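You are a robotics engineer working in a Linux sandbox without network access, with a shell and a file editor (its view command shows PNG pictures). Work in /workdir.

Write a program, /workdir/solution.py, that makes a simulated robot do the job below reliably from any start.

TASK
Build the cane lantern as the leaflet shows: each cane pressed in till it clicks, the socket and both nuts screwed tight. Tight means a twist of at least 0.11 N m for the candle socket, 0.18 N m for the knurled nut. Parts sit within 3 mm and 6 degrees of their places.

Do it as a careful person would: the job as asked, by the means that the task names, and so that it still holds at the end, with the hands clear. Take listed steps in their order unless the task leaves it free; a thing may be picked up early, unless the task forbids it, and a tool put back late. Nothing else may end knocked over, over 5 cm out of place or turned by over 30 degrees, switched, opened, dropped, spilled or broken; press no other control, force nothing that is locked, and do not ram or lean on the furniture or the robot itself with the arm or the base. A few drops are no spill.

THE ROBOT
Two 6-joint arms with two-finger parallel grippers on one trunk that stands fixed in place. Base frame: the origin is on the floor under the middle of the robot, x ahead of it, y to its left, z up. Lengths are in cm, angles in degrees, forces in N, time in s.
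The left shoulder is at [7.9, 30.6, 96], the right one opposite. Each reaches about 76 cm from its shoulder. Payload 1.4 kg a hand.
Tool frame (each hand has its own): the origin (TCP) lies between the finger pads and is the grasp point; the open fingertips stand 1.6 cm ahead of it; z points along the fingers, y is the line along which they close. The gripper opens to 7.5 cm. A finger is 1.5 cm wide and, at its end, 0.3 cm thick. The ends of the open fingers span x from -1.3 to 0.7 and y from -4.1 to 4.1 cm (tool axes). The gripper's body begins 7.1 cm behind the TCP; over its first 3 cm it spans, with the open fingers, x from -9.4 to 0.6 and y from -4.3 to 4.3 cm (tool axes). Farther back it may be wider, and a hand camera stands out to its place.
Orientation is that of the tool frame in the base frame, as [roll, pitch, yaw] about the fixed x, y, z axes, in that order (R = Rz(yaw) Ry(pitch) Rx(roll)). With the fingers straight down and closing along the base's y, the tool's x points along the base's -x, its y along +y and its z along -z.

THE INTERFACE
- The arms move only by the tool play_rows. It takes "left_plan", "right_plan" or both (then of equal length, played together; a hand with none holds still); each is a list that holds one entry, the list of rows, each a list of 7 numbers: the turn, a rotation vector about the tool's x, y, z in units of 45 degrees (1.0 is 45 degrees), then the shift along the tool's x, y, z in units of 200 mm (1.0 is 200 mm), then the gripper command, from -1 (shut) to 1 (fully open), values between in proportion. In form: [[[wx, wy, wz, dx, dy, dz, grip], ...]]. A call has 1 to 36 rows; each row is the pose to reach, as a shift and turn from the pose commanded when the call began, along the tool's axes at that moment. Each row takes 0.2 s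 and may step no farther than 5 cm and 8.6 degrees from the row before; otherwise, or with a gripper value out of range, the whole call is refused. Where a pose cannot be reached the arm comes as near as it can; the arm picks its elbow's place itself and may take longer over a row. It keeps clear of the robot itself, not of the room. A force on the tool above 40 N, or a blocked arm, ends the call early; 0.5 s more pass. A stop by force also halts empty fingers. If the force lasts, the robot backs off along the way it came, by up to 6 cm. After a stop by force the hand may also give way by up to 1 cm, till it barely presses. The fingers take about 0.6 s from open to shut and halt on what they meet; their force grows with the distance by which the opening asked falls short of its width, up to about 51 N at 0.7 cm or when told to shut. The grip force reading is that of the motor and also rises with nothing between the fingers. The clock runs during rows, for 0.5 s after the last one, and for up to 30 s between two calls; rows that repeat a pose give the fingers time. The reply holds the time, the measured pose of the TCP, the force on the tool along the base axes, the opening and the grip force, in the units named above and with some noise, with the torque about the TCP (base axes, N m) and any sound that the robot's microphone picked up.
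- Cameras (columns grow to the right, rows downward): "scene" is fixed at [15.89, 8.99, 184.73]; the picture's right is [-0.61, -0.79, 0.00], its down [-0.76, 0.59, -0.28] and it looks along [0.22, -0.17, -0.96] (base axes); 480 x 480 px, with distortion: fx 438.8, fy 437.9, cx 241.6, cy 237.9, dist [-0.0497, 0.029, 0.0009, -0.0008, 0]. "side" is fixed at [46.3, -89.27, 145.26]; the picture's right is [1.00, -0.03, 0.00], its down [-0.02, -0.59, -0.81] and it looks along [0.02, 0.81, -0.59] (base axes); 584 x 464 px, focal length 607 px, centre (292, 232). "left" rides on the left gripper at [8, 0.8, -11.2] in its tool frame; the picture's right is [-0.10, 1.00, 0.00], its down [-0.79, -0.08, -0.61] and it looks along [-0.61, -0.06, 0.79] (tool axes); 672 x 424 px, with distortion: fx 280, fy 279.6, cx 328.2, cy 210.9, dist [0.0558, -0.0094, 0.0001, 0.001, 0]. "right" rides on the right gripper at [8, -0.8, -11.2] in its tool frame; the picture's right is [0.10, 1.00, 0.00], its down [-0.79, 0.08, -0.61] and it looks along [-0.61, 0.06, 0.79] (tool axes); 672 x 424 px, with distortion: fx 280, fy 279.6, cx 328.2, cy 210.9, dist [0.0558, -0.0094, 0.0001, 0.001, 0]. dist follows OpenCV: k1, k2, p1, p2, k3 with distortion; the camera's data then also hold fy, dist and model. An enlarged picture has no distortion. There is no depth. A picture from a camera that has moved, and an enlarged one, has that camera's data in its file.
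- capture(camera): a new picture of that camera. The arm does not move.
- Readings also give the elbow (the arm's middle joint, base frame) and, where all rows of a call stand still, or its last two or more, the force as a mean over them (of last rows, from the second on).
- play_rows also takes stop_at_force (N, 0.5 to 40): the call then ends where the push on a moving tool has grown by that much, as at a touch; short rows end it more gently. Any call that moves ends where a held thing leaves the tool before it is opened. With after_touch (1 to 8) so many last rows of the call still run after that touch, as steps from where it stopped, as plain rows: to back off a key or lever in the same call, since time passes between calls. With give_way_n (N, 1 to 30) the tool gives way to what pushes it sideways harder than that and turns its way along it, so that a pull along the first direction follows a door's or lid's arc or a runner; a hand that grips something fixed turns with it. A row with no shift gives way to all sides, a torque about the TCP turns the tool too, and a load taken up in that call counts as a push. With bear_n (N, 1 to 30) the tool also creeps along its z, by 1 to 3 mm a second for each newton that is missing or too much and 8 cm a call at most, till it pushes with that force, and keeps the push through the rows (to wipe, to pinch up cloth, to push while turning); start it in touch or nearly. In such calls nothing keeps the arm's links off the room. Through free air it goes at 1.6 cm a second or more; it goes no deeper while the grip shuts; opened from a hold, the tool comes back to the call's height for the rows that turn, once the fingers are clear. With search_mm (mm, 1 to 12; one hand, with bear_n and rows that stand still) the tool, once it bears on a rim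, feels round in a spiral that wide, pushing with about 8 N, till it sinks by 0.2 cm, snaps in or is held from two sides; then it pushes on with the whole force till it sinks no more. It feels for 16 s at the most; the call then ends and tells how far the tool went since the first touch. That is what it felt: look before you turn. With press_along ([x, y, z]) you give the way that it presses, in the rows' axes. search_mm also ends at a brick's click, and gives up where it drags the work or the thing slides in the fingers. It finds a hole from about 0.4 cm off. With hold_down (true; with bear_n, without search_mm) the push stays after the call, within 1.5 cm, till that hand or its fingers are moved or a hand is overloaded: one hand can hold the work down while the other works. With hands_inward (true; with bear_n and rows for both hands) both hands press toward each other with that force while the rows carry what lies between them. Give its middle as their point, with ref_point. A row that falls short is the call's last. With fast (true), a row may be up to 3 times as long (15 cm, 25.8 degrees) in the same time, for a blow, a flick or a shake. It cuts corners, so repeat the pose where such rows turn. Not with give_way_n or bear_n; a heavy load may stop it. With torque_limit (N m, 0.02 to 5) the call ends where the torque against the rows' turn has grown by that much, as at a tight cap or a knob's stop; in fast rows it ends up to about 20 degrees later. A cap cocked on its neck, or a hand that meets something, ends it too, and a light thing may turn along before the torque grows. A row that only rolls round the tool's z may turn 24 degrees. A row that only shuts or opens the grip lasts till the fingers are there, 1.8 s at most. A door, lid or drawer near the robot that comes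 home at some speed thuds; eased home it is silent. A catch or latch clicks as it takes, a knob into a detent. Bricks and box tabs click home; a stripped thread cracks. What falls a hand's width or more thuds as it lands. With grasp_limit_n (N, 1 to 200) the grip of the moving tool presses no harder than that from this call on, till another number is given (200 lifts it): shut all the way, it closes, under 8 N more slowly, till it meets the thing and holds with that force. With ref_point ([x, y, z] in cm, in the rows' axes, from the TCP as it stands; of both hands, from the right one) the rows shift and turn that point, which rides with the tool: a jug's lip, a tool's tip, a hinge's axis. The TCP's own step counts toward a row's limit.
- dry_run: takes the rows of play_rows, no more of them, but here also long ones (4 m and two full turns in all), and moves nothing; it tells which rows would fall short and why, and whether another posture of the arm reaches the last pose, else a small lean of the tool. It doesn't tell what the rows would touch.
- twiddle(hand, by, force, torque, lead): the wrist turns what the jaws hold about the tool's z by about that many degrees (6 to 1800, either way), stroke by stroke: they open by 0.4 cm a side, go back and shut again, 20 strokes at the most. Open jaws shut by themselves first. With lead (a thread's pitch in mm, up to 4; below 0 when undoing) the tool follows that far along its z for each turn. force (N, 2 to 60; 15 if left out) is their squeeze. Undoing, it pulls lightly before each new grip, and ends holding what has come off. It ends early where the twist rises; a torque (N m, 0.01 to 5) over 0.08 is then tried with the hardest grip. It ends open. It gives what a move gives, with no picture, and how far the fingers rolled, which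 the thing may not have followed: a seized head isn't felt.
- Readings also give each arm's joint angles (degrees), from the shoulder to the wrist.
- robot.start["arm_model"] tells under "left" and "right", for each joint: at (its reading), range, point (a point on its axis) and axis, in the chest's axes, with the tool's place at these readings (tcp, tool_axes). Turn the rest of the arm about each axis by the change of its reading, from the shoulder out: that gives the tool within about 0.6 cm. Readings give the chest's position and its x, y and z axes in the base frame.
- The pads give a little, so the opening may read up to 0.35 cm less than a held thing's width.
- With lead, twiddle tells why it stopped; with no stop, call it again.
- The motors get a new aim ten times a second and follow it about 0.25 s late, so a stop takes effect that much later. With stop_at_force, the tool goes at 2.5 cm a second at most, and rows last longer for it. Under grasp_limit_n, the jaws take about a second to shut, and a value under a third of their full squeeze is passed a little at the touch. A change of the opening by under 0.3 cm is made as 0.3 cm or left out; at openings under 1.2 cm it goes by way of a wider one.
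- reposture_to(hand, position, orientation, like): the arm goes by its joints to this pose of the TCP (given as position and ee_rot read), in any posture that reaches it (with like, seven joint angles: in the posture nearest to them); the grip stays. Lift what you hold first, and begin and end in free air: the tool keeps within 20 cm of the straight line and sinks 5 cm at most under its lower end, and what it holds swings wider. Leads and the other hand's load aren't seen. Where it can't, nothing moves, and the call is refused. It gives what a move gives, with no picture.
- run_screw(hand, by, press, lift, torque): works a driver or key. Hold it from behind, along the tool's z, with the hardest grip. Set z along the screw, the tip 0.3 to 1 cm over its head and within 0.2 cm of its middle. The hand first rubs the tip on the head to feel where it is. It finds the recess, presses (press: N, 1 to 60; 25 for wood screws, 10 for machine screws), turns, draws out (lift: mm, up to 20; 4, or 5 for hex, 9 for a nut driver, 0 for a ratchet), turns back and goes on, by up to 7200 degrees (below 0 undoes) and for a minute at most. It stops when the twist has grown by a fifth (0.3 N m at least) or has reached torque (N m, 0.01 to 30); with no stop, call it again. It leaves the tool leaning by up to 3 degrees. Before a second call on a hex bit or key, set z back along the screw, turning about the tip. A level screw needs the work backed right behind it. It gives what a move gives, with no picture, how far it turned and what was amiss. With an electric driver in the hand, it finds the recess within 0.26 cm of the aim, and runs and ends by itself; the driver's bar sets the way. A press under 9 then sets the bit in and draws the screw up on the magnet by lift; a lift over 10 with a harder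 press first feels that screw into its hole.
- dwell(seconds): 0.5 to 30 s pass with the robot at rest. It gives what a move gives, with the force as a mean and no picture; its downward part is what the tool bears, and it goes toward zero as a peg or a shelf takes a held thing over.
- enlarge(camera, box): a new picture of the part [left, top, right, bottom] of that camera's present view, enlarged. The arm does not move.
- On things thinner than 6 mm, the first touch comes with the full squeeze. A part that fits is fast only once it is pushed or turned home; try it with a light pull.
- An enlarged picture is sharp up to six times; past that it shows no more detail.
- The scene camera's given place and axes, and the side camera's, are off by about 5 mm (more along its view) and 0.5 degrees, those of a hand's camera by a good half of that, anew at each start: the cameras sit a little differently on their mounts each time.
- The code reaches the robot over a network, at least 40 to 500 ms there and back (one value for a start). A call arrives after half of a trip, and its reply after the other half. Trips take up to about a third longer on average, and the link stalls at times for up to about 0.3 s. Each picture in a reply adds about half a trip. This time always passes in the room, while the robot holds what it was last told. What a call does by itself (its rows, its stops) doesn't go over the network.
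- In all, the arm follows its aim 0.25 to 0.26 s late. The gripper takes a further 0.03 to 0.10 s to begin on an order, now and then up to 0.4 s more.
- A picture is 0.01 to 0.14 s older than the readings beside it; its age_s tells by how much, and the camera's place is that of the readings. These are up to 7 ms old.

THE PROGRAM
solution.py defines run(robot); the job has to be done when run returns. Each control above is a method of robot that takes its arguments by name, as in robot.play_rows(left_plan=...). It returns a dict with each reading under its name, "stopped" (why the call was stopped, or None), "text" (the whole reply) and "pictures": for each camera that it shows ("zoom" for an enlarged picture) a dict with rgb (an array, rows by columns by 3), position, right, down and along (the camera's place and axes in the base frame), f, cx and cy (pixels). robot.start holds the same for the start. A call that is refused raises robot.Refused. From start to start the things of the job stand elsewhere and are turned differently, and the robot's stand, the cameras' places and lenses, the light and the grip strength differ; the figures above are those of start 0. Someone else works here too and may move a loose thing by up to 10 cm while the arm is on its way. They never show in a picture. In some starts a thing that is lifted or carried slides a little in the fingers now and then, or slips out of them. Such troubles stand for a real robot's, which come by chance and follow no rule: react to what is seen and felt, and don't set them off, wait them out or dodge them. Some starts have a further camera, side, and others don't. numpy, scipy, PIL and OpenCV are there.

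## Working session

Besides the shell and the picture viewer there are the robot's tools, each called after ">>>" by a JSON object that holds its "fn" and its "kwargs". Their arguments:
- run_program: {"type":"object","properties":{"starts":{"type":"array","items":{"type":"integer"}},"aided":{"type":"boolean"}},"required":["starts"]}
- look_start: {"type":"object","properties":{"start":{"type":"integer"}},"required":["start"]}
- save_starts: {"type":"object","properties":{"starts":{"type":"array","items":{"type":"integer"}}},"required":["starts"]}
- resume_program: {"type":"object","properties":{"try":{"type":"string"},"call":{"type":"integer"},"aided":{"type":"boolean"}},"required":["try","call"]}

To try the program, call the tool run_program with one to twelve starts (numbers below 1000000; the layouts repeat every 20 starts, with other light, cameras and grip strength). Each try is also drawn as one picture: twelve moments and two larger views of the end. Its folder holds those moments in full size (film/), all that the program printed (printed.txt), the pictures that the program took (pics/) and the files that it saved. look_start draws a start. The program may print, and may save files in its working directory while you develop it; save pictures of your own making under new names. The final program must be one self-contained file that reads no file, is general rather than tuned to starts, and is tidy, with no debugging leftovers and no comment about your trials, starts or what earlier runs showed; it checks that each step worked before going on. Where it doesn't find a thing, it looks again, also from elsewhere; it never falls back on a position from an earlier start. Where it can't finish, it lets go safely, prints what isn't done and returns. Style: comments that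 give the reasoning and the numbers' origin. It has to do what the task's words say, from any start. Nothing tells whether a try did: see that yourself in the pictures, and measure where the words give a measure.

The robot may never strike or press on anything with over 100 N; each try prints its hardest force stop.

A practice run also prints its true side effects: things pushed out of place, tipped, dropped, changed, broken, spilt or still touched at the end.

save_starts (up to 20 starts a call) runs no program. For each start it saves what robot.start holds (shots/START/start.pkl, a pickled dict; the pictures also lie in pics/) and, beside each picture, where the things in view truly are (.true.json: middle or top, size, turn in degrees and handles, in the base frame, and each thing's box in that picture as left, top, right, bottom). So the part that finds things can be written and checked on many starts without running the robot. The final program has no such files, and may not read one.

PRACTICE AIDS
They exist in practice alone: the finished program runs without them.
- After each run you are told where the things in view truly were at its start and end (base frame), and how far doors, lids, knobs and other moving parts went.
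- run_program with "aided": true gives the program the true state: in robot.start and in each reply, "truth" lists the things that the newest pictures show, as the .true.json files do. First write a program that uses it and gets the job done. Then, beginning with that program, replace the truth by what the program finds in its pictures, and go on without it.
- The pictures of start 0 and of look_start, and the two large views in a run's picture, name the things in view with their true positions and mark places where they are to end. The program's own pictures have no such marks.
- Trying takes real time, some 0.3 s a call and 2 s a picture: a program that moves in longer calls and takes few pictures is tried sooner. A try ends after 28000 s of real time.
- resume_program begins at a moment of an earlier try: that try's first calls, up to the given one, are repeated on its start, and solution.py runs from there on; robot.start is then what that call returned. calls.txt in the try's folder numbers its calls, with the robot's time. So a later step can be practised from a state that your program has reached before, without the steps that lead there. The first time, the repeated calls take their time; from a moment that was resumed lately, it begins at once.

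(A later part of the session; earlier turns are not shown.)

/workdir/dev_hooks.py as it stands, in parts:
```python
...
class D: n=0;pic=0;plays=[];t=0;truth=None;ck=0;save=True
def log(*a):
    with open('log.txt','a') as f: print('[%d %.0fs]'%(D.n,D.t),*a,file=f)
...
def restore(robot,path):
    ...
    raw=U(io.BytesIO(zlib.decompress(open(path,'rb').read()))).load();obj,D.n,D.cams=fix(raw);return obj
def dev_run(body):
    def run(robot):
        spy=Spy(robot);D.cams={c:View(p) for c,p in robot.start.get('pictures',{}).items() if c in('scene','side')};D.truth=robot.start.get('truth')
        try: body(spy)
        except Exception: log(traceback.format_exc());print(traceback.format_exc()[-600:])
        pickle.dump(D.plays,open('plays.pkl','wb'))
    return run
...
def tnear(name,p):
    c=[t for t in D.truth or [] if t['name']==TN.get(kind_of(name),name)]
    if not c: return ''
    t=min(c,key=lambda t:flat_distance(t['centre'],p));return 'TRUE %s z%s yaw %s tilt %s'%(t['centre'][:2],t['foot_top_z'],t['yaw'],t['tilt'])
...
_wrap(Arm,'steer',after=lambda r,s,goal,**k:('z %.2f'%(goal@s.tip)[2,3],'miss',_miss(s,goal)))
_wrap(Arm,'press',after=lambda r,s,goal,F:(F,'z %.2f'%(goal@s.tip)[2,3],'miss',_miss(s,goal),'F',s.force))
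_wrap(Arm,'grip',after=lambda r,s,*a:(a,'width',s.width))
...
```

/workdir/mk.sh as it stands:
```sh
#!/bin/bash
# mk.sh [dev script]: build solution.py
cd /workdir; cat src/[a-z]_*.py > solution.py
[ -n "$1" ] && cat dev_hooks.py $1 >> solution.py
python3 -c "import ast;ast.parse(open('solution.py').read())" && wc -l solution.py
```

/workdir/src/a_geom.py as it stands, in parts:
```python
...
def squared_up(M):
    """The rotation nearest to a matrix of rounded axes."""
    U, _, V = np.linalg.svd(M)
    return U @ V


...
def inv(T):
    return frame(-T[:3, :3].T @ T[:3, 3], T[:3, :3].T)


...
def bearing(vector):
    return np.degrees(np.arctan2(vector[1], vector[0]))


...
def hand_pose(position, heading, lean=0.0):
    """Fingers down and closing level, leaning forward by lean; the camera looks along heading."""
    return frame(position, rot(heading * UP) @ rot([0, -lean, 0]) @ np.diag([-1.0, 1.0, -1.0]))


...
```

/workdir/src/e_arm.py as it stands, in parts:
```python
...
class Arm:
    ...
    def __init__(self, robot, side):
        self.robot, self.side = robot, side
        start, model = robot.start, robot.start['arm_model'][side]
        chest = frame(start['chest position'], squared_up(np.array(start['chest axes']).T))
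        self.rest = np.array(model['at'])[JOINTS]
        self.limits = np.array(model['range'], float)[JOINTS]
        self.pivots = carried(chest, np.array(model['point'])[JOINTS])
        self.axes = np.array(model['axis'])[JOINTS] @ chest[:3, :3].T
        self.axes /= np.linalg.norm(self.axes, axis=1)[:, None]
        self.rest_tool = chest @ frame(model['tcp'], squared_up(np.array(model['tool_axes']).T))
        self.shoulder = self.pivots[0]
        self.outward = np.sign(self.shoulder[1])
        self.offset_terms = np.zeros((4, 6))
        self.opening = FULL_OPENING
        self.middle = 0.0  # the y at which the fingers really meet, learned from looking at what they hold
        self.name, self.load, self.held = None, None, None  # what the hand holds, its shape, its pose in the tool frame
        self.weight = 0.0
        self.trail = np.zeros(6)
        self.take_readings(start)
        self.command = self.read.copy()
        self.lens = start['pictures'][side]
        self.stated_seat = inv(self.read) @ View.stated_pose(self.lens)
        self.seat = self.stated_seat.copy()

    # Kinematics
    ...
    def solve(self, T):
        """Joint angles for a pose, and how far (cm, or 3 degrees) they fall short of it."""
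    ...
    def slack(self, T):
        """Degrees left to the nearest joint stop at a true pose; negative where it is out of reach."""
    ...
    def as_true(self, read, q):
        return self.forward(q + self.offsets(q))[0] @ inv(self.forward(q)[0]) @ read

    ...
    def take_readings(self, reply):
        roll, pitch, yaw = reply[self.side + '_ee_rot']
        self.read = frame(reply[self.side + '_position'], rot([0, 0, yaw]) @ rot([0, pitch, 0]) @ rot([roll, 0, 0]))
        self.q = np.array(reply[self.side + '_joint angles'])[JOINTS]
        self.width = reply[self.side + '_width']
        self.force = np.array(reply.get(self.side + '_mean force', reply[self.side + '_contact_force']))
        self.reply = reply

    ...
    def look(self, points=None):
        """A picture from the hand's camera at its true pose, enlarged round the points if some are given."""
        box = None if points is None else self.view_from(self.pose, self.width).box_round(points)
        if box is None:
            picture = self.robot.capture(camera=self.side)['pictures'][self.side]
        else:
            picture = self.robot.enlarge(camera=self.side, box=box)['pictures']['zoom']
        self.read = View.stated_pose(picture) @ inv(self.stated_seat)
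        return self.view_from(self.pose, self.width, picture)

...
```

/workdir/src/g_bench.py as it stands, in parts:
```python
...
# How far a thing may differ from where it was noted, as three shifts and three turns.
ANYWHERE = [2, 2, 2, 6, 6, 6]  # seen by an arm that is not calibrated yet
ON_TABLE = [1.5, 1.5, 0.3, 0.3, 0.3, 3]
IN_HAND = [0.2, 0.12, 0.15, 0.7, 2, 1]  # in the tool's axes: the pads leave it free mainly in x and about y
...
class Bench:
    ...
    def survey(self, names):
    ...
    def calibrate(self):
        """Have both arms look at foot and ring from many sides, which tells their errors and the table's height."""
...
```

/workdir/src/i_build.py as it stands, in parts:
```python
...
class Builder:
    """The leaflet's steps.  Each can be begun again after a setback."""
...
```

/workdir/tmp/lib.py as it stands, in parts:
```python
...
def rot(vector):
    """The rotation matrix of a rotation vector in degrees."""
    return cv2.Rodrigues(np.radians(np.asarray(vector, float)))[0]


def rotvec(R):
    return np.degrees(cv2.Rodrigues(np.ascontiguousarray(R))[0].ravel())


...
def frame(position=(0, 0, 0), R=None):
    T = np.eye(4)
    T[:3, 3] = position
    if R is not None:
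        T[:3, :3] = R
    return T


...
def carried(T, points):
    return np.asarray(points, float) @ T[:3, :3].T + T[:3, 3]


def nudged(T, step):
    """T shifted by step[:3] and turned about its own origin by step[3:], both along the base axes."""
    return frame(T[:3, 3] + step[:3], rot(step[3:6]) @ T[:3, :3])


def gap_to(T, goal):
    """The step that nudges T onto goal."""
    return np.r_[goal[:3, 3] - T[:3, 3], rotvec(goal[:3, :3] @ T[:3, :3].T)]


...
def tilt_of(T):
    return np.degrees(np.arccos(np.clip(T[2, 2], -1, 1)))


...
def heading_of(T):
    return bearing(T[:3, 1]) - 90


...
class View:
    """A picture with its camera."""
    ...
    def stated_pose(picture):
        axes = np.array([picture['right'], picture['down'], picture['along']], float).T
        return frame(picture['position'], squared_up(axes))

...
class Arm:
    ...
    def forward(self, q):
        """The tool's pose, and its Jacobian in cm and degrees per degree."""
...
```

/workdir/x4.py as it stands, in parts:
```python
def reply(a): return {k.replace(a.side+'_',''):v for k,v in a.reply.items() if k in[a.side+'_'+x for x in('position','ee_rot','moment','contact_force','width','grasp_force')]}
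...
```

```bash
cd /workdir; ls runs/022_start0/pics | sed -n '50,62p' | tr '\n' ' '; cat > t24.py <<'E'
from lib import *
exec(open('dev_hooks.py').read().split('_fi=Fit')[0]); src=open('dev_hooks.py').read(); exec(src[src.index("CLS="):src.index("def dev_run")])
B=restore(None,'runs/022_start0/ck_01.pkl');a=B.arms[0]
P=pickle.load(open('runs/022_start0/plays.pkl','rb'))
for n in (120,128,133,136,145,148):
    p=[p for p in P if p[1]==n][0];T=a.forward(p[4])[0]
    j=json.load(open(glob.glob('runs/022_start0/pics/%03d_zoom.json'%(n+1))[0]))
    print(n,gap_to(T@a.stated_seat,View.stated_pose(j)),j.get('age_s'))
print(a.stated_seat)
P=pickle.load(open('runs/022_start13/plays.pkl','rb'));a=B.arms[1]
for p in P[-2:]: 
    for q in (p[2],p[3][-1],p[4]): T=a.forward(q)[0];print(p[0],q,T[:3,3],heading_of(T),180-tilt_of(T))
E
python3 t24.py
```

```text
042_zoom.png 045_zoom.json 045_zoom.png 047_zoom.json 047_zoom.png 052_zoom.json 052_zoom.png 054_zoom.json 054_zoom.png 057_zoom.json 057_zoom.png 059_zoom.json 059_zoom.png 120 [-6.37  2.95  8.03 -2.86 11.13 27.45] 0.022Traceback (most recent call last):
  File "/workdir/t24.py", line 7, in <module>
    j=json.load(open(glob.glob('runs/022_start0/pics/%03d_zoom.json'%(n+1))[0]))
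                     ~~~~~~~~~~~~~~~~~~~~~~~~~~~~~~~~~~~~~~~~~~~~~~~~~~~~~~^^^
IndexError: list index out of range
```

```bash
cd /workdir; ls runs/022_start0/pics | grep json | tail -32| tr '\n' ' '; sed -n '118,138p' runs/022_start0/calls.txt | tr '\n' ';'
```

```text
067_zoom.json 070_zoom.json 072_zoom.json 075_zoom.json 077_zoom.json 080_zoom.json 082_zoom.json 086_zoom.json 090_zoom.json 094_zoom.json 103_zoom.json 105_zoom.json 119_zoom.json 121_zoom.json 131_zoom.json 133_zoom.json 143_zoom.json 147_zoom.json 156_zoom.json 158_zoom.json 161_zoom.json 165_zoom.json 174_zoom.json 178_zoom.json 187_zoom.json 191_zoom.json 201_zoom.json 205_zoom.json 215_zoom.json 219_zoom.json 228_zoom.json 231_zoom.json 118 229.3 s enlarge;119 234.7 s play_rows;120 236.8 s play_rows;121 237.0 s enlarge;122 238.4 s play_rows;123 240.1 s play_rows;124 241.5 s play_rows;125 242.6 s play_rows;126 243.8 s play_rows;127 245.5 s play_rows;128 247.6 s play_rows;129 247.8 s enlarge;130 254.3 s play_rows;131 254.4 s enlarge;132 257.3 s play_rows;133 259.4 s play_rows;134 259.6 s enlarge;135 260.8 s play_rows;136 262.0 s play_rows;137 262.2 s enlarge;138 263.4 s play_rows;
```

```bash
cd /workdir; cat > t24.py <<'E'
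from lib import *
exec(open('dev_hooks.py').read().split('_fi=Fit')[0]); src=open('dev_hooks.py').read(); exec(src[src.index("CLS="):src.index("def dev_run")])
B=restore(None,'runs/022_start0/ck_01.pkl');a=B.arms[0]
P=pickle.load(open('runs/022_start0/plays.pkl','rb'))
E=[int(l.split()[0]) for l in open('runs/022_start0/calls.txt') if 'enlarge' in l];J=sorted(glob.glob('runs/022_start0/pics/*_zoom.json'));print(len(E),len(J))
for n in (120,128,133,136,145,148):
    p=[p for p in P if p[1]==n][0];T=a.forward(p[4])[0]
    j=json.load(open(J[E.index(n+1)]))
    print(n,gap_to(T@a.stated_seat,View.stated_pose(j)),j.get('age_s'),p[4]-p[5])
print(a.stated_seat,a.offset_terms)
P=pickle.load(open('runs/022_start13/plays.pkl','rb'));a=B.arms[1]
for p in P[-2:]: 
    for q in (p[2],p[3][-1],p[4]): T=a.forward(q)[0];print(p[0],q,T[:3,3],heading_of(T),180-tilt_of(T))
E
python3 t24.py
```

```text
60 60
120 [-0.02  0.01 -0.07 -0.1   0.01  0.01] 0.026 [ 0.02 -0.02 -0.04  0.07 -0.06 -0.07]
128 [-0.03  0.01 -0.04 -0.1   0.09  0.07] 0.041 [ 0.01 -0.07  0.17 -0.18 -0.    0.06]
133 [-0.   -0.3  -0.04 -0.18 -0.1  -0.02] 0.036 [-0.05  0.02 -0.01  0.01 -0.06 -0.05]
136 [-0.02 -0.32 -0.04 -0.19 -0.08  0.03] 0.041 [ 0.04  0.01 -0.04  0.03 -0.02 -0.  ]
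145 [ 0.02 -0.31 -0.08 -0.17 -0.08  0.06] 0.028 [-0.01 -0.04  0.12 -0.05  0.03  0.06]
148 [-0.01 -0.3  -0.05 -0.19 -0.09 -0.02] 0.024 [-0.02  0.04  0.04  0.   -0.1  -0.12]
[[  0.1   -0.79  -0.61   7.91]
 [  1.     0.08   0.06  -0.93]
 [  0.    -0.61   0.79 -11.04]
 [  0.     0.     0.     1.  ]] [[-1.38 -0.44 -0.75 -0.68 -0.42  4.79]
 [-0.29  0.2   0.07 -0.1  -0.03 -0.04]
 [ 0.13 -0.06  0.08  0.08 -0.12  0.05]
 [ 0.   -0.29 -0.25 -0.18  0.01  0.01]]
left [ -33.8  -11.9  137.1   61.9   66.2 -103.9] [22.59 37.73 88.33] -68.92775749172642 24.77916425494064
left [ -0.24  -8.28 116.6   72.43  90.06 -68.7 ] [27.43 34.21 96.12] -68.48909697903257 0.7481552706423145
left [ -0.52  -9.01 117.11  72.11  89.7  -68.89] [27.32 34.21 96.12] -68.39964984075922 0.3652112647890533
left [ -0.5  -9.  117.1  72.1  89.7 -68.9] [27.33 34.2  96.12] -68.42742697389377 0.3616037115473034
left [  0.71 -44.7  136.55  63.87  90.04   2.21] [20.   29.66 96.26] 1.2981331109211283 24.27538256944507
left [  0.17 -41.18 134.57  64.75  89.68  -5.01] [20.33 30.25 96.48] -4.969017041297263 21.86222264886362
```

```bash
cd /workdir; cat > t25.py <<'E'
from lib import *
from scipy.optimize import least_squares
exec(open('dev_hooks.py').read().split('_fi=Fit')[0]); src=open('dev_hooks.py').read(); exec(src[src.index("CLS="):src.index("def dev_run")])
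for run in ('022_start0','022_start4'):
  B=restore(None,'runs/%s/ck_01.pkl'%run)
  P=pickle.load(open('runs/%s/plays.pkl'%run,'rb'))
  E=[int(l.split()[0]) for l in open('runs/%s/calls.txt'%run) if 'enlarge' in l];J=sorted(glob.glob('runs/%s/pics/*_zoom.json'%run))
  for a in B.arms:
    d=[(a.forward(p[4])[0],View.stated_pose(json.load(open(J[E.index(p[1]+1)])))) for p in P if p[0]==a.side and p[1]+1 in E]
    d=[x for x in d if np.linalg.norm(gap_to(x[0]@a.stated_seat,x[1])[:3])<2]
    def res(x): return np.concatenate([gap_to(nudged(T@a.stated_seat@frame(x[:3],rot(x[3:6])),x[6:]),C) for T,C in d])
    r=least_squares(res,np.zeros(12));S=a.stated_seat@frame(r.x[:3],rot(r.x[3:6]))
    print(run,a.side,len(d),'rms',res(np.zeros(12)).reshape(-1,6).std(0),'->',r.fun.reshape(-1,6).std(0),'\n  seat',S[:3,3],np.round(S[:3,:3].T.ravel(),3).tolist(),'base err',r.x[6:],'\n  calibrated',a.seat[:3,3],rotvec(S[:3,:3].T@a.seat[:3,:3]))
print(B.arms[0].lens.keys())
E
python3 t25.py;  sed -n '/STEP 3/,/Traceback/p' runs/022_start4/log.txt | grep -v "fit f\|grip" | cut -c1-210 | tail -42
```

```text
022_start0 right 35 rms [0.06 0.15 0.03 0.07 0.07 0.03] -> [0.02 0.01 0.01 0.02 0.03 0.03] 
  seat [  8.    -0.78 -11.17] [0.098, 0.995, -0.0, -0.787, 0.078, -0.612, -0.609, 0.06, 0.791] base err [ 0.13 -0.15 -0.14 -0.07 -0.06 -0.11] 
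  calibrated [  8.18  -0.74 -11.47] [-0.33 -0.21 -0.01]
022_start0 left 17 rms [0.04 0.06 0.02 0.03 0.04 0.03] -> [0.01 0.02 0.02 0.03 0.03 0.03] 
  seat [  7.99   0.8  -11.15] [-0.099, 0.995, 0.001, -0.787, -0.078, -0.612, -0.609, -0.062, 0.791] base err [-0.08 -0.1   0.06 -0.07 -0.08  0.04] 
  calibrated [  8.62   0.72 -11.27] [-0.16  0.28  0.24]
022_start4 right 18 rms [0.05 0.05 0.02 0.05 0.05 0.03] -> [0.01 0.01 0.02 0.03 0.03 0.03] 
  seat [  8.01  -0.77 -11.13] [0.098, 0.995, -0.0, -0.787, 0.077, -0.612, -0.609, 0.06, 0.791] base err [-0.12  0.   -0.06  0.01 -0.   -0.04] 
  calibrated [  8.24  -0.3  -11.63] [-0.18  0.02 -0.07]
022_start4 left 39 rms [0.05 0.03 0.02 0.03 0.04 0.03] -> [0.02 0.02 0.02 0.03 0.03 0.03] 
  seat [  8.01   0.78 -11.14] [-0.097, 0.995, -0.0, -0.787, -0.077, -0.612, -0.609, -0.059, 0.791] base err [-0.03  0.08  0.06  0.02 -0.03 -0.03] 
  calibrated [  8.34   0.85 -11.03] [-0.03 -0.07 -0.06]
dict_keys(['position', 'right', 'down', 'along', 'f', 'cx', 'cy', 'fy', 'dist', 'model', 'age_s', 'rgb'])
[179 351s]   steer z 77.87 miss [ 0.07 -0.04  0.09  0.   -0.01  0.1 ]
[181 352s]   spot foot [32.94 -2.51 74.04] yaw -10.9 tilt 0.3 TRUE [34.0, -3.4] z[74.0, 84.0] yaw -12.0 tilt 0
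[182 356s]   turn True 99 {} heading -11 off [-0.02  0.04  0.08] M [0.0, -0.01, -0.03]
[184 363s]   turn True -112 {'press': 5, 'torque': 0.15} heading -122 off [ 0.12  0.19 -0.24] M [0.0, 0.02, 0.25]
[185 365s]   steer z 77.69 miss [ 0.06 -0.06  0.09 -0.05 -0.08  0.14]
[187 366s]   spot foot [33.06 -2.33 74.05] yaw -8.9 tilt 0.2 TRUE [34.2, -3.2] z[74.0, 84.0] yaw -113.0 tilt 0
[188 371s]   turn True 113 {} heading -9 off [0.05 0.04 0.06] M [0.0, 0.01, -0.01]
[190 377s]   turn True -112 {'press': 5, 'torque': 0.15} heading -120 off [ 0.22  0.11 -0.22] M [-0.05, -0.07, 0.24]
[191 379s]   steer z 77.66 miss [ 0.05  0.01  0.09  0.04 -0.14  0.14]
[193 380s]   spot foot [33.37 -2.01 74.03] yaw -19.7 tilt 0.3 TRUE [34.5, -2.9] z[74.0, 84.0] yaw 159.0 tilt 0
[194 384s]   turn True 100 {} heading -20 off [ 0.06 -0.03  0.09] M [-0.02, 0.03, -0.04]
[196 390s]   turn True -112 {'press': 5, 'torque': 0.15} heading -130 off [ 0.26  0.24 -0.16] M [-0.05, -0.1, 0.39]
[197 392s]   steer z 77.71 miss [ 0.12 -0.06  0.12 -0.11 -0.27  0.01]
[199 393s]   spot foot [33.86 -1.59 74.03] yaw -17.6 tilt 0.2 TRUE [34.9, -2.6] z[74.0, 84.0] yaw 58.0 tilt 0
[200 398s]   turn True 113 {} heading -18 off [ 0.16 -0.02  0.18] M [-0.02, -0.03, 0.01]
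[202 406s]   turn True -112 {'press': 5, 'torque': 0.15} heading -128 off [ 0.22  0.46 -0.23] M [-0.02, -0.1, 0.26]
[203 408s]   steer z 77.64 miss [ 0.18  0.06  0.1  -0.11 -0.27  0.21]
[205 409s]   spot foot [34.3  -0.91 74.02] yaw -27.6 tilt 0.3 TRUE [35.5, -1.8] z[74.0, 84.0] yaw -29.0 tilt 0
[206 413s]   turn True 101 {} heading -28 off [-0.01  0.14 -0.35] M [0.01, 0.02, -0.01]
[208 420s]   turn True -112 {'press': 5, 'torque': 0.15} heading -139 off [ 0.29  0.38 -0.43] M [-0.15, -0.13, 0.2]
[209 421s]   steer z 77.44 miss [ 0.19 -0.02  0.06 -0.01 -0.14  0.12]
[211 422s]   spot foot [34.53 -0.68 74.02] yaw -25.9 tilt 0.2 TRUE [35.7, -1.6] z[74.0, 84.0] yaw -130.0 tilt 0
[212 427s]   turn True 113 {} heading -26 off [-0.03  0.09 -0.16] M [0.02, 0.03, 0.02]
[214 434s]   turn True -112 {'press': 5, 'torque': 0.15} heading -137 off [ 0.19  0.49 -0.36] M [-0.04, -0.12, 0.25]
[215 436s]   steer z 77.51 miss [ 0.17  0.01  0.08 -0.   -0.13  0.02]
[217 437s]   spot foot [34.96  0.01 73.99] yaw -36.1 tilt 0.2 TRUE [36.2, -0.9] z[74.0, 84.0] yaw 143.0 tilt 0
[218 441s]   turn True 100 {} heading -36 off [-0.09  0.16 -0.4 ] M [0.01, 0.01, -0.03]
[220 449s]   turn True -112 {'press': 5, 'torque': 0.15} heading -147 off [ 0.34  0.63 -0.57] M [-0.24, -0.12, 0.23]
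[221 450s]   steer z 77.30 miss [ 0.13  0.05  0.07  0.02 -0.23  0.23]
[223 452s]   spot foot [35.09  0.57 74.01] yaw -33.8 tilt 0.2 TRUE [36.4, -0.5] z[74.0, 84.0] yaw 42.0 tilt 0
[224 457s]   turn True 113 {} heading -34 off [-0.08  0.13 -0.32] M [0.02, 0.01, -0.02]
[226 463s]   turn True -112 {'press': 5, 'torque': 0.15} heading -145 off [ 0.12  0.59 -0.44] M [-0.08, -0.06, 0.2]
[227 464s]   steer z 77.43 miss [ 0.13  0.04  0.05 -0.02 -0.14  0.23]
[229 466s]   spot foot [35.05  1.1  74.04] yaw -13.0 tilt 0.2 TRUE [36.3, 0.1] z[74.0, 84.0] yaw -66.0 tilt 0
[230 471s]   turn True 132 {} heading -13 off [ 0.04 -0.03  0.05] M [-0.03, -0.01, -0.02]
[232 477s]   turn True -112 {'press': 5, 'torque': 0.15} heading -124 off [ 0.   -0.05 -0.1 ] M [-0.13, -0.11, 0.23]
[233 478s]   steer z 77.78 miss [ 0.09 -0.09  0.1  -0.16 -0.23  0.13]
[235 480s]   spot foot [35.12  1.05 74.01] yaw 5.5 tilt 0.2 TRUE [36.3, 0.1] z[74.0, 84.0] yaw -176.0 tilt 0
[236 485s]   turn True 129 {} heading 5 off [ 0.02 -0.05  0.01] M [-0.03, -0.01, -0.01]
[238 491s]   turn True -112 {'press': 5, 'torque': 0.15} heading -105 off [ 0.03  0.18 -0.2 ] M [-0.01, -0.1, 0.25]
[239 492s]   steer z 77.68 miss [ 0.09  0.01  0.08 -0.05 -0.18  0.28]
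[241 493s] Traceback (most recent call last):
```

```bash
cd /workdir; sed -n '/STEP 2/,/\[181/p' runs/022_start4/log.txt | grep -v "fit f\|grip\|steer" | cut -c1-200 | tail -22; sed -n '/STEP 1/,/STEP 2/p' runs/022_start0/log.txt | grep -v "fit f\|grip" | cut -c1-170 | tail -24
```

```text
[136 255s]   turn True -112 {'press': 5, 'torque': 0.15} heading -112 off [ 0.06  0.01 -0.19] M [0.08, 0.04, 0.05]
[139 258s]   spot foot [32.76 -2.88 74.05] yaw 0.5 tilt 0.2 TRUE [33.8, -3.8] z[74.0, 84.0] yaw -1.0 tilt 0
[140 262s]   turn True 112 {} heading 0 off [-0.01  0.03  0.08] M [-0.05, 0.04, -0.01]
[142 268s]   turn True -112 {'press': 5, 'torque': 0.15} heading -112 off [-0.05 -0.05 -0.06] M [0.01, 0.02, 0.05]
[145 271s]   spot foot [32.73 -2.89 74.06] yaw 0.4 tilt 0.2 TRUE [33.8, -3.8] z[74.0, 84.0] yaw -1.0 tilt 0
[146 276s]   turn True 112 {} heading 0 off [ 0.05  0.03 -0.08] M [-0.04, -0.12, -0.02]
[148 282s]   turn True -112 {'press': 5, 'torque': 0.15} heading -112 off [-0.01  0.02 -0.23] M [-0.05, -0.05, 0.0]
[151 285s]   spot foot [32.72 -2.89 74.05] yaw 0.4 tilt 0.3 TRUE [33.8, -3.8] z[74.0, 84.0] yaw -1.0 tilt 0
[152 290s]   turn True 113 {} heading 0 off [-0.03 -0.01  0.01] M [-0.03, -0.01, -0.03]
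[154 296s]   turn True -112 {'press': 5, 'torque': 0.15} heading -111 off [-0.02  0.08 -0.25] M [-0.05, -0.12, 0.07]
[157 298s]   spot foot [32.68 -2.9  74.05] yaw 0.4 tilt 0.3 TRUE [33.8, -3.8] z[74.0, 84.0] yaw -1.0 tilt 0
[158 303s]   turn True 112 {} heading 0 off [ 0.01 -0.04  0.02] M [-0.02, 0.01, -0.04]
[160 309s]   turn True -112 {'press': 5, 'torque': 0.15} heading -112 off [ 0.03  0.02 -0.17] M [-0.02, -0.08, 0.07]
[163 312s]   spot foot [32.74 -2.86 74.04] yaw 0.5 tilt 0.3 TRUE [33.8, -3.8] z[74.0, 84.0] yaw -1.0 tilt 0
[164 316s]   turn True 112 {} heading 0 off [ 0.04 -0.04  0.16] M [0.03, 0.06, -0.08]
[166 322s]   turn True -112 {'press': 5, 'torque': 0.15} heading -112 off [ 0.02  0.1  -0.07] M [0.09, 0.16, 0.07]
[169 325s]   spot foot [32.72 -2.79 74.04] yaw 0.4 tilt 0.3 TRUE [33.8, -3.7] z[74.0, 84.0] yaw -1.0 tilt 0
[170 330s]   turn True 112 {} heading 0 off [0.09 0.03 0.03] M [-0.03, 0.03, -0.03]
[172 336s]   turn True -112 {'press': 5, 'torque': 0.15} heading -112 off [-0.   -0.04 -0.14] M [0.04, 0.0, 0.06]
[175 339s]   spot foot [32.75 -2.71 74.06] yaw 0.4 tilt 0.3 TRUE [33.8, -3.7] z[74.0, 84.0] yaw -1.0 tilt 0
[176 343s]   turn True 112 {} heading 0 off [0.04 0.02 0.02] M [-0.03, 0.03, -0.03]
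[178 350s]   turn True -112 {'press': 5, 'torque': 0.15} heading -110 off [ 0.12  0.1  -0.09] M [-0.06, -0.11, 0.28]
[85 170s]   look_in_hand ring sup 0.97 [59.55  8.97 76.19] yaw 2.8 tilt 0.5 pinch [ 0.46 -0.24  1.82] mid 0.00 TRUE [58.4, 9.6] z[76.3, 78.0] yaw -74.0 tilt 1
[86 171s]   steer z 74.88 miss [ 0.12 -0.06  0.35  0.21 -0.47  0.15]
[87 172s]   steer z 74.47 miss [ 0.02 -0.    0.22  0.21 -0.49  0.15]
[88 174s]   steer z 74.15 miss [-0.03 -0.02  0.06  0.03 -0.24  0.15]
[89 175s]   steer z 73.83 miss [-0.06 -0.06 -0.02  0.08 -0.16  0.15]
[90 176s]   steer z 73.52 miss [-0.06 -0.    0.15  0.12  0.06  0.11]
[91 177s]   steer z 73.20 miss [-0.09 -0.04  0.52  0.19  0.01  0.15]
[92 178s]   steer z 73.62 miss [-0.05 -0.06  0.1  -0.   -0.   -0.1 ]
[97 194s]   spot foot [ 51.87 -15.42  73.72] yaw 92.7 tilt 0.1 TRUE [51.2, -14.7] z[74.0, 84.0] yaw 93.0 tilt 0
[97 194s] approach> right foot [ 52.   -21.69  81.16] heading 28 lean 10
[99 198s]   spot foot [ 51.99 -15.48  73.66] yaw 92.4 tilt 0.2 TRUE [51.2, -14.7] z[74.0, 84.0] yaw 93.0 tilt 0
[101 202s]   steer z 82.13 miss [ 0.06  0.01  0.2  -0.08 -0.38 -0.01]
[102 203s]   steer z 81.13 miss [ 0.06  0.02  0.04 -0.14 -0.29 -0.01]
[103 204s]   steer z 80.53 miss [ 0.09  0.03  0.17 -0.08 -0.37 -0.01]
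[104 206s]   steer z 80.13 miss [-0.11 -0.03 -0.18 -0.04  0.47 -0.03]
[107 209s]   look_in_hand foot sup 0.96 [ 51.73 -15.7   75.69] yaw 93.0 tilt 0.8 pinch [-0.11 -0.16  1.67] mid 0.00 TRUE [50.9, -15.0] z[75.7, 86.1] yaw 94.0 tilt 1
[109 213s]   look_in_hand foot sup 0.95 [39.67  3.68 75.18] yaw 105.6 tilt 1.0 pinch [-0.1  -0.17  1.64] mid 0.00 TRUE [38.5, 4.0] z[74.9, 85.4] yaw 107.0 tilt 2
[110 215s]   steer z 74.88 miss [-0.11  0.05 -0.14  0.07  0.11  0.55]
[111 216s]   steer z 74.47 miss [-0.05  0.06  0.19 -0.01 -0.1   0.31]
[112 217s]   steer z 74.15 miss [-0.1   0.04  0.24 -0.   -0.09  0.31]
[113 218s]   steer z 73.83 miss [-0.06  0.02  0.33 -0.   -0.09  0.31]
[114 220s]   steer z 74.06 miss [ 0.07 -0.08 -0.15 -0.13 -0.14 -0.13]
[116 223s] CHECKPOINT 01 call 116
[116 223s] === STEP 2 the socket
```

```bash
cd /workdir; python3 - <<'E'
def sub(path,a,b):
    s=open(path).read(); assert a in s,(path,a); open(path,'w').write(s.replace(a,b,1))
p='src/e_arm.py'
sub(p,"""        self.stated_seat = inv(self.read) @ View.stated_pose(self.lens)
        self.seat = self.stated_seat.copy()
""","""        # The camera's seat is from the robot's description; the places stated with pictures are some mm off.
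        axes = np.array([[-0.098 * self.outward, 0.995, 0], [-0.787, -0.078 * self.outward, -0.612],
                         [-0.609, -0.060 * self.outward, 0.791]])
        self.stated_seat = frame([8, 0.8 * self.outward, -11.2], squared_up(axes.T))
        self.seat = self.stated_seat.copy()
""")
sub(p,"""        self.read = View.stated_pose(picture) @ inv(self.stated_seat)
""","")
sub(p,"""        self.force = np.array(reply.get(self.side + '_mean force', reply[self.side + '_contact_force']))
""","""        self.twist = reply[self.side + '_moment'][2]
""")
sub('dev_hooks.py',"'F',s.force","'F',s.reply[s.side+'_contact_force']")
E
cat > x12.py <<'E'
@dev_run
def run(robot):
    D.save=False;B=Builder(robot);b=B.bench;R=np.random.RandomState(int(abs(robot.start['left_position'][0])*100));out=[]
    for i in range(250):
        a=B.arms[i%2];p=np.array([R.uniform(14,36),R.uniform(-20,55)*a.outward,R.uniform(76,104)]);T=hand_pose(p,bearing(p-a.shoulder)+R.uniform(-112,112),R.choice([0,10,20,30,40]))
        if a.slack(T)<0: continue
        s=inv(a.command)@T;r=robot.r.dry_run(**{a.side+'_plan':[[np.r_[rotvec(s[:3,:3])/45,s[:3,3]/20,1].tolist()]]})
        out.append((a.side,T,a.solve(T)[0],r['text']))
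    pickle.dump(out,open('dry.pkl','wb'))
    b.survey(list(b.shapes))
    try: c=b.calibrate()
    except Setback as e: log(e);return
    for a in B.arms:
        e=np.array([gap_to(a.as_true(o[3],o[2])@a.seat@o[4],c.plates[o[1]]) for o in c.sightings if o[0] is a]);log(a.side,len(e),np.sqrt((e**2).mean(0)),abs(e).max(0))
    log('RES',c.x[:60].reshape(2,30)[:,24:].ravel(),c.x[:60].reshape(2,30)[:,:6].ravel(),[(k,b.poses[k][:3,3],tnear(k,b.poses[k][:3,3])[:20]) for k in('foot','ring')])
    pickle.dump(([(o[0].side,*o[1:]) for o in c.sightings],c.surveyed,robot.start['arm_model'],{k:v for k,v in robot.start.items() if k!='pictures'}),open('sight.pkl','wb'))
E
./mk.sh x12.py
```

```text
1700 solution.py
```

>>> {"fn": "run_program", "kwargs": {"starts": [0,4,9], "aided": true}}

```text
start 0: the program ran to its end; ended at 158 s after 255 calls; force stops 0; side effects: none; picture: runs/023_start0/film.png
truly, at the start (base frame, cm): lantern foot middle [51.2, -14.7, 79.0], turned 93.0 degrees; short candle middle [34.9, -6.6, 75.9], turned 107.0 degrees; lantern glass middle [35.3, -20.3, 77.8], turned 59.0 degrees; lantern ring middle [50.6, 6.3, 74.7], turned -74.0 degrees; candle socket middle [61.5, -27.8, 75.5], turned -55.0 degrees; lantern cane middle [39.5, 23.0, 78.7], turned -90.0 degrees; lantern cane middle [43.3, 23.0, 78.7], turned -90.0 degrees; lantern cane middle [47.1, 23.0, 78.7], turned -90.0 degrees; lantern cane middle [50.9, 23.0, 78.7], turned -90.0 degrees; lantern cane middle [54.7, 23.0, 78.7], turned -90.0 degrees; lantern cane middle [58.5, 23.0, 78.7], turned -90.0 degrees; lantern cane middle [39.5, -39.0, 78.7], turned -90.0 degrees; lantern cane middle [43.3, -39.0, 78.7], turned -90.0 degrees; lantern cane middle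 [47.1, -39.0, 78.7], turned -90.0 degrees; lantern cane middle [50.9, -39.0, 78.7], turned -90.0 degrees; lantern cane middle [54.7, -39.0, 78.7], turned -90.0 degrees
truly, at the end (base frame, cm): lantern foot middle [51.2, -14.7, 79.0], turned 93.0 degrees; short candle middle [34.9, -6.6, 75.9], turned 107.0 degrees; lantern glass middle [35.3, -20.3, 77.8], turned 59.0 degrees; lantern ring middle [50.6, 6.3, 74.7], turned -74.0 degrees; candle socket middle [61.5, -27.8, 75.5], turned -55.0 degrees; lantern cane middle [39.5, 23.0, 78.7], turned -90.0 degrees; lantern cane middle [43.3, 23.0, 78.7], turned -90.0 degrees; lantern cane middle [47.1, 23.0, 78.7], turned -90.0 degrees; lantern cane middle [50.9, 23.0, 78.7], turned -90.0 degrees; lantern cane middle [54.7, 23.0, 78.7], turned -90.0 degrees; lantern cane middle [58.5, 23.0, 78.7], turned -90.0 degrees; lantern cane middle [39.5, -39.0, 78.7], turned -90.0 degrees; lantern cane middle [43.3, -39.0, 78.7], turned -90.0 degrees; lantern cane middle [47.1, -39.0, 78.7], turned -90.0 degrees; lantern cane middle [50.9, -39.0, 78.7], turned -90.0 degrees; lantern cane middle [54.7, -39.0, 78.7], turned -90.0 degrees

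start 4: the program ran to its end; ended at 141 s after 269 calls; force stops 0; side effects: none; picture: runs/023_start4/film.png
truly, at the start (base frame, cm): lantern foot middle [50.5, 5.4, 79.0], turned 34.0 degrees; short candle middle [34.5, 9.2, 75.9], turned 40.0 degrees; lantern glass middle [60.1, -29.7, 77.8], turned -117.0 degrees; lantern ring middle [38.1, 28.1, 74.7], turned -70.0 degrees; candle socket middle [36.6, -29.2, 75.5], turned -47.0 degrees; lantern cane middle [34.5, 43.0, 78.7], turned -90.0 degrees; lantern cane middle [38.3, 43.0, 78.7], turned -90.0 degrees; lantern cane middle [42.1, 43.0, 78.7], turned -90.0 degrees; lantern cane middle [45.9, 43.0, 78.7], turned -90.0 degrees; lantern cane middle [49.7, 43.0, 78.7], turned -90.0 degrees; lantern cane middle [53.5, 43.0, 78.7], turned -90.0 degrees; lantern cane middle [34.5, -19.0, 78.7], turned -90.0 degrees; lantern cane middle [38.3, -19.0, 78.7], turned -90.0 degrees; lantern cane middle [42.1, -19.0, 78.7], turned -90.0 degrees; lantern cane middle [45.9, -19.0, 78.7], turned -90.0 degrees; lantern cane middle [49.7, -19.0, 78.7], turned -90.0 degrees
truly, at the end (base frame, cm): lantern foot middle [50.5, 5.4, 79.0], turned 34.0 degrees; short candle middle [34.5, 9.2, 75.9], turned 40.0 degrees; lantern glass middle [60.1, -29.7, 77.8], turned -117.0 degrees; lantern ring middle [38.1, 28.1, 74.7], turned -70.0 degrees; candle socket middle [36.6, -29.2, 75.5], turned -47.0 degrees; lantern cane middle [34.5, 43.0, 78.7], turned -90.0 degrees; lantern cane middle [38.3, 43.0, 78.7], turned -90.0 degrees; lantern cane middle [42.1, 43.0, 78.7], turned -90.0 degrees; lantern cane middle [45.9, 43.0, 78.7], turned -90.0 degrees; lantern cane middle [49.7, 43.0,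 78.7], turned -90.0 degrees; lantern cane middle [53.5, 43.0, 78.7], turned -90.0 degrees; lantern cane middle [34.5, -19.0, 78.7], turned -90.0 degrees; lantern cane middle [38.3, -19.0, 78.7], turned -90.0 degrees; lantern cane middle [42.1, -19.0, 78.7], turned -90.0 degrees; lantern cane middle [45.9, -19.0, 78.7], turned -90.0 degrees; lantern cane middle [49.7, -19.0, 78.7], turned -90.0 degrees

start 9: the program ran to its end; ended at 173 s after 257 calls; force stops 0; side effects: none; picture: runs/023_start9/film.png
truly, at the start (base frame, cm): lantern foot middle [49.0, -5.1, 79.0], turned -78.0 degrees; short candle middle [41.1, -25.1, 75.9], turned -176.0 degrees; lantern glass middle [64.1, 2.7, 77.8], turned -30.0 degrees; lantern ring middle [43.0, 15.0, 74.7], turned -90.0 degrees; candle socket middle [54.3, -20.6, 75.5], turned -34.0 degrees; lantern cane middle [39.5, 28.0, 78.7], turned -90.0 degrees; lantern cane middle [43.3, 28.0, 78.7], turned -90.0 degrees; lantern cane middle [47.1, 28.0, 78.7], turned -90.0 degrees; lantern cane middle [50.9, 28.0, 78.7], turned -90.0 degrees; lantern cane middle [54.7, 28.0, 78.7], turned -90.0 degrees; lantern cane middle [58.5, 28.0, 78.7], turned -90.0 degrees; lantern cane middle [39.5, -34.0, 78.7], turned -90.0 degrees; lantern cane middle [43.3, -34.0, 78.7], turned -90.0 degrees; lantern cane middle [47.1, -34.0, 78.7], turned -90.0 degrees; lantern cane middle [50.9, -34.0, 78.7], turned -90.0 degrees; lantern cane middle [54.7, -34.0, 78.7], turned -90.0 degrees
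truly, at the end (base frame, cm): lantern foot middle [49.0, -5.1, 79.0], turned -78.0 degrees; short candle middle [41.1, -25.1, 75.9], turned -176.0 degrees; lantern glass middle [64.1, 2.7, 77.8], turned -30.0 degrees; lantern ring middle [43.0, 15.0, 74.7], turned -90.0 degrees; candle socket middle [54.3, -20.6, 75.5], turned -34.0 degrees; lantern cane middle [39.5, 28.0, 78.7], turned -90.0 degrees; lantern cane middle [43.3, 28.0, 78.7], turned -90.0 degrees; lantern cane middle [47.1, 28.0, 78.7], turned -90.0 degrees; lantern cane middle [50.9, 28.0, 78.7], turned -90.0 degrees; lantern cane middle [54.7, 28.0, 78.7], turned -90.0 degrees; lantern cane middle [58.5, 28.0, 78.7], turned -90.0 degrees; lantern cane middle [39.5, -34.0, 78.7], turned -90.0 degrees; lantern cane middle [43.3, -34.0, 78.7], turned -90.0 degrees; lantern cane middle [47.1, -34.0, 78.7], turned -90.0 degrees; lantern cane middle [50.9, -34.0, 78.7], turned -90.0 degrees; lantern cane middle [54.7, -34.0, 78.7], turned -90.0 degrees
```

```bash
cd /workdir; for k in 0 4 9; do tail -3 runs/023_start$k/log.txt | cut -c1-420; done; python3 - <<'E'
from lib import *
import collections
out=sum([pickle.load(open('runs/023_start%d/dry.pkl'%k,'rb')) for k in(0,4,9)],[])
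C=collections.Counter()
import re
for s,T,q,t in out:
    key=re.sub(r'[-\d.]+','#',t)[:150];C[key]+=1
for k,v in C.most_common(): print(v,k)
bad=[(s,T,q,t) for s,T,q,t in out if 'body' in t]
for s,T,q,t in sorted(bad,key=lambda o:-o[1][0,3])[:25]: print(s[0],T[:3,3].round(),round(heading_of(T)),round(180-tilt_of(T)),q.round(),'another' in t)
E
```

```text
[66 158s] right 14 [0.04 0.05 0.1  0.24 0.12 0.08] [0.09 0.09 0.22 0.39 0.26 0.17]
[66 158s] left 13 [0.08 0.06 0.07 0.1  0.11 0.12] [0.19 0.09 0.13 0.2  0.19 0.29]
[66 158s] RES [ 0.21  0.06 -0.46 -0.26 -0.13 -0.11  0.03 -0.43 -0.36 -0.19  0.25  0.19] [-1.42 -0.64 -0.88 -0.67 -0.32  5.07  0.48 -0.48 -0.05 -3.2  -0.14 -1.49] [('foot', array([ 51.95, -15.24,  74.  ]), 'TRUE [51.2, -14.7] z'), ('ring', array([51.74,  5.9 , 74.  ]), 'TRUE [50.6, 6.3] z[7')]
[64 141s] right 12 [0.1  0.09 0.19 0.18 0.16 0.19] [0.21 0.16 0.33 0.28 0.3  0.42]
[64 141s] left 14 [0.05 0.05 0.05 0.22 0.12 0.09] [0.11 0.11 0.09 0.41 0.23 0.17]
[64 141s] RES [ 0.5   0.15 -0.42 -0.12 -0.04 -0.19  0.04 -0.4  -0.01 -0.07 -0.03 -0.06] [ 1.45 -0.52 -0.65  0.47  0.17  0.95 -0.43 -0.39  0.29  3.43  3.39  1.87] [('foot', array([49.51,  6.63, 73.93]), 'TRUE [50.5, 5.4] z[7'), ('ring', array([36.47, 29.13, 73.93]), 'TRUE [38.1, 28.1] z[')]
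[68 172s] right 14 [0.07 0.05 0.11 0.13 0.12 0.1 ] [0.14 0.11 0.25 0.22 0.23 0.21]
[68 172s] left 14 [0.07 0.11 0.08 0.19 0.13 0.13] [0.12 0.24 0.18 0.34 0.34 0.3 ]
[68 172s] RES [ 0.15 -0.14 -0.34 -0.04  0.03 -0.   -0.15  0.23  0.3  -0.08 -0.13 -0.08] [-1.26 -0.14 -1.26  2.46  0.95  2.19  0.59 -0.8   0.57 -1.83 -0.24  3.4 ] [('foot', array([49.04, -6.  , 74.06]), 'TRUE [49.0, -5.1] z['), ('ring', array([43.33, 14.26, 74.06]), 'TRUE [43.0, 15.0] z[')]
504 every row is in reach
39 left hand would fall short: row # (row #: the arm would meet the robot's body; short by # cm and # degrees; no clear posture reaches the last pose fro
33 right hand would fall short: row # (row #: the arm would meet the robot's body; short by # cm and # degrees; no clear posture reaches the last pose fr
3 right hand would fall short: row # (row #: the arm would meet the robot's body; short by # cm and # degrees; another posture of the arm reaches the la
2 right hand would fall short: row # (row #: joint # at its end (# is at the shoulder); short by # cm and # degrees; another posture of the arm reaches 
1 left hand would fall short: row # (row #: the arm would meet the robot's body; short by # cm and # degrees; another posture of the arm reaches the las
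1 left hand would fall short: row # (row #: joint # at its end (# is at the shoulder); short by # cm and # degrees; no clear posture reaches the last po
l [29.  7. 78.] 47 40 [ 57.  34. 113.  44. 129. 108.] True
l [27. 14. 79.] -3 20 [ 38.  10. 143.  11. 101.  34.] False
r [27. 17. 77.] -203 0 [ 71.  71.  41.  68.  90. -87.] False
l [26. 15. 77.] 20 30 [ 46.  11. 150.   6. 117.  63.] False
r [ 25. -10.  80.] -50 40 [ 62.  26. 121.  51. 127. 118.] False
r [ 24. -20.  77.] -59 20 [ 32.  10. 149.  21. 110.  91.] False
r [24.  3. 76.] -196 10 [  64.   38.  105.   39.   80. -100.] False
l [23. -1. 81.] 40 40 [ 72.  38.  96.  63. 127. 118.] False
r [ 23. -14.  91.] 0 40 [ 59. -24. 143.  37. 124.  52.] True
r [ 22. -18.  79.] -213 10 [  40.    4.  149.   30.   80. -107.] False
r [ 22. -35.  90.] -31 20 [-15. -32. 146.  46.  95.  15.] False
l [22. -4. 76.] -107 0 [ 69.  45.  94.  41.  90. -38.] False
l [22. 21. 85.] -26 10 [ 29. -12. 146.  36.  91.   3.] False
r [21. -1. 79.] 42 30 [ 65.  15. 138.  -0. 101.  20.] False
r [20. -7. 88.] 28 30 [ 63. -11. 138.  27. 107.  32.] True
r [20. -8. 86.] -229 20 [ 53.   2. 130.  43.  70. -77.] False
l [20. -5. 78.] -157 20 [ 66.  36. 103.  41.  70. -91.] False
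l [ 20. -13.  76.] 30 20 [ 74.  54.  74.  56. 109. 105.] False
l [ 20. -14.  79.] -13 40 [ 81.  42.  95.  26. 127.  62.] False
l [20. -2. 84.] -109 30 [ 62.  14. 124.  21.  68. -43.] False
l [ 20. -15.  79.] -170 10 [ 75.  54.  70.  57.  80. -95.] False
l [20. -4. 81.] 33 10 [ 66.  30. 107.  45. 100.  99.] False
r [19.  5. 83.] -226 20 [ 67.  26. 107.  38.  72. -66.] False
r [19. -0. 82.] -198 0 [ 74.  22. 117.  41.  90. -89.] False
l [19. 31. 97.] 28 40 [ 17. -58. 140.  67. 117.  37.] False
```

```bash
cd /workdir; python3 - <<'E'
from lib import *
out=sum([pickle.load(open('runs/023_start%d/dry.pkl'%k,'rb')) for k in(0,4,9)],[])
bad=np.array(['body' in o[3] for o in out]);Q=np.array([o[2] for o in out])
P=np.array([carried(o[1],[[8,0,-11.2],[-9,0,-8],[0,0,-20],[0,0,0]]) for o in out])
print(np.c_[Q[bad][:,1:3],P[bad][:,0],P[bad][:,1],P[bad][:,2]][(Q[bad,2]<143)&(Q[bad,1]>-22)].round().astype(int)[:45].tolist())
for j3 in(140,143):
 for R in(16,18,20,22,24):
  ok=(Q[:,2]<j3)&(Q[:,1]>-22)&(np.linalg.norm(P[:,:3,:2],axis=2).min(1)>R)
  print(j3,R,'false ok',(ok&bad).sum(),'false bad',(~ok&~bad).sum(),[ (o[0][0],o[1][:3,3].round().tolist(),o[2].round().tolist()) for o,k in zip(out,ok&bad) if k][:4] if R==20 else '')
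E
```

```text
[[47, 65, 29, -11, 94, 13, -16, 96, 25, -13, 105], [71, 41, 35, 14, 88, 19, 21, 85, 27, 17, 97], [54, 74, 10, -19, 84, 25, -10, 87, 14, -16, 95], [15, 138, 12, -9, 85, 24, 2, 91, 14, -8, 97], [26, 100, 31, -2, 90, 17, 3, 99, 30, -2, 102], [36, 105, 2, -8, 83, 17, -9, 91, 2, -8, 95], [54, 64, 23, 11, 88, 11, 23, 91, 20, 15, 99], [45, 94, 24, 3, 87, 19, -13, 84, 22, -4, 96], [14, 124, 24, 9, 90, 18, -6, 96, 23, 7, 101], [59, 67, 8, -11, 87, 24, -18, 84, 15, -14, 96], [11, 124, 6, 2, 92, 21, -7, 95, 10, -1, 103], [28, 122, 7, -4, 84, 23, 2, 87, 11, -2, 95], [11, 129, 10, 15, 94, 20, 1, 91, 14, 8, 103], [22, 111, 21, -9, 95, 15, 7, 92, 18, -2, 104], [2, 130, 28, -17, 94, 16, -4, 96, 25, -13, 105], [34, 113, 20, -3, 81, 31, 9, 89, 21, -2, 93], [54, 70, 29, -13, 88, 12, -16, 88, 23, -14, 98], [36, 103, 31, -1, 86, 15, -8, 89, 27, -3, 97], [12, 116, 18, -11, 97, 15, 6, 96, 17, -5, 107], [42, 95, 7, -11, 83, 22, -14, 91, 7, -11, 95], [25, 120, 15, 10, 89, 22, -6, 88, 17, 4, 99], [22, 117, 27, -3, 93, 11, 3, 90, 19, 0, 102], [-11, 138, 9, -13, 94, 24, -5, 100, 12, -12, 106], [33, 113, 6, -4, 84, 23, -4, 87, 11, -4, 95], [50, 61, 26, -14, 97, 9, -17, 94, 18, -16, 106], [23, 129, 8, -9, 87, 21, 2, 87, 13, -5, 97], [26, 105, 22, -2, 95, 9, 8, 92, 16, 3, 104], [28, 111, 8, 8, 91, 23, 0, 88, 15, 4, 100], [20, 108, 26, -4, 96, 13, 6, 95, 21, 0, 106], [32, 111, 9, 5, 90, 23, -6, 86, 16, 0, 98], [38, 105, 33, 1, 86, 17, 5, 86, 27, 2, 96], [30, 107, 11, -9, 90, 26, 0, 90, 17, -6, 100], [38, 106, 12, -6, 88, 21, 9, 85, 17, 1, 97], [30, 94, 8, 4, 97, 24, 7, 94, 16, 6, 106], [28, 97, 23, -3, 98, 7, -9, 95, 16, -6, 107], [20, 111, 12, -4, 93, 21, 10, 96, 15, 0, 104], [9, 137, 23, -14, 90, 11, -2, 90, 19, -10, 100], [41, 97, 7, -5, 87, 23, -12, 87, 13, -7, 97], [34, 87, 23, -5,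 95, 8, -13, 95, 18, -8, 106], [11, 118, 5, -3, 94, 20, 5, 97, 9, -1, 105], [5, 129, 9, -8, 95, 26, -8, 95, 15, -8, 105], [21, 128, 8, 3, 85, 22, -5, 91, 10, 2, 96], [38, 96, 13, -10, 85, 25, 0, 93, 13, -10, 97], [10, 143, 16, 15, 87, 33, 14, 89, 21, 15, 98], [3, 143, 23, 14, 93, 8, 7, 90, 16, 11, 102]]
140 16 false ok 22 false bad 93 
140 18 false ok 10 false bad 116 
140 20 false ok 7 false bad 134 [('l', [18.0, -15.0, 86.0], [73.0, 47.0, 65.0, 68.0, 70.0, -90.0]), ('r', [27.0, 17.0, 77.0], [71.0, 71.0, 41.0, 68.0, 90.0, -87.0]), ('l', [20.0, -13.0, 76.0], [74.0, 54.0, 74.0, 56.0, 109.0, 105.0]), ('r', [15.0, 19.0, 81.0], [78.0, 54.0, 64.0, 51.0, 73.0, -56.0])]
140 22 false ok 3 false bad 154 
140 24 false ok 2 false bad 190 
143 16 false ok 23 false bad 81 
143 18 false ok 11 false bad 104 
143 20 false ok 8 false bad 122 [('l', [18.0, -15.0, 86.0], [73.0, 47.0, 65.0, 68.0, 70.0, -90.0]), ('r', [27.0, 17.0, 77.0], [71.0, 71.0, 41.0, 68.0, 90.0, -87.0]), ('l', [20.0, -13.0, 76.0], [74.0, 54.0, 74.0, 56.0, 109.0, 105.0]), ('r', [15.0, 19.0, 81.0], [78.0, 54.0, 64.0, 51.0, 73.0, -56.0])]
143 22 false ok 3 false bad 142 
143 24 false ok 2 false bad 180 
```

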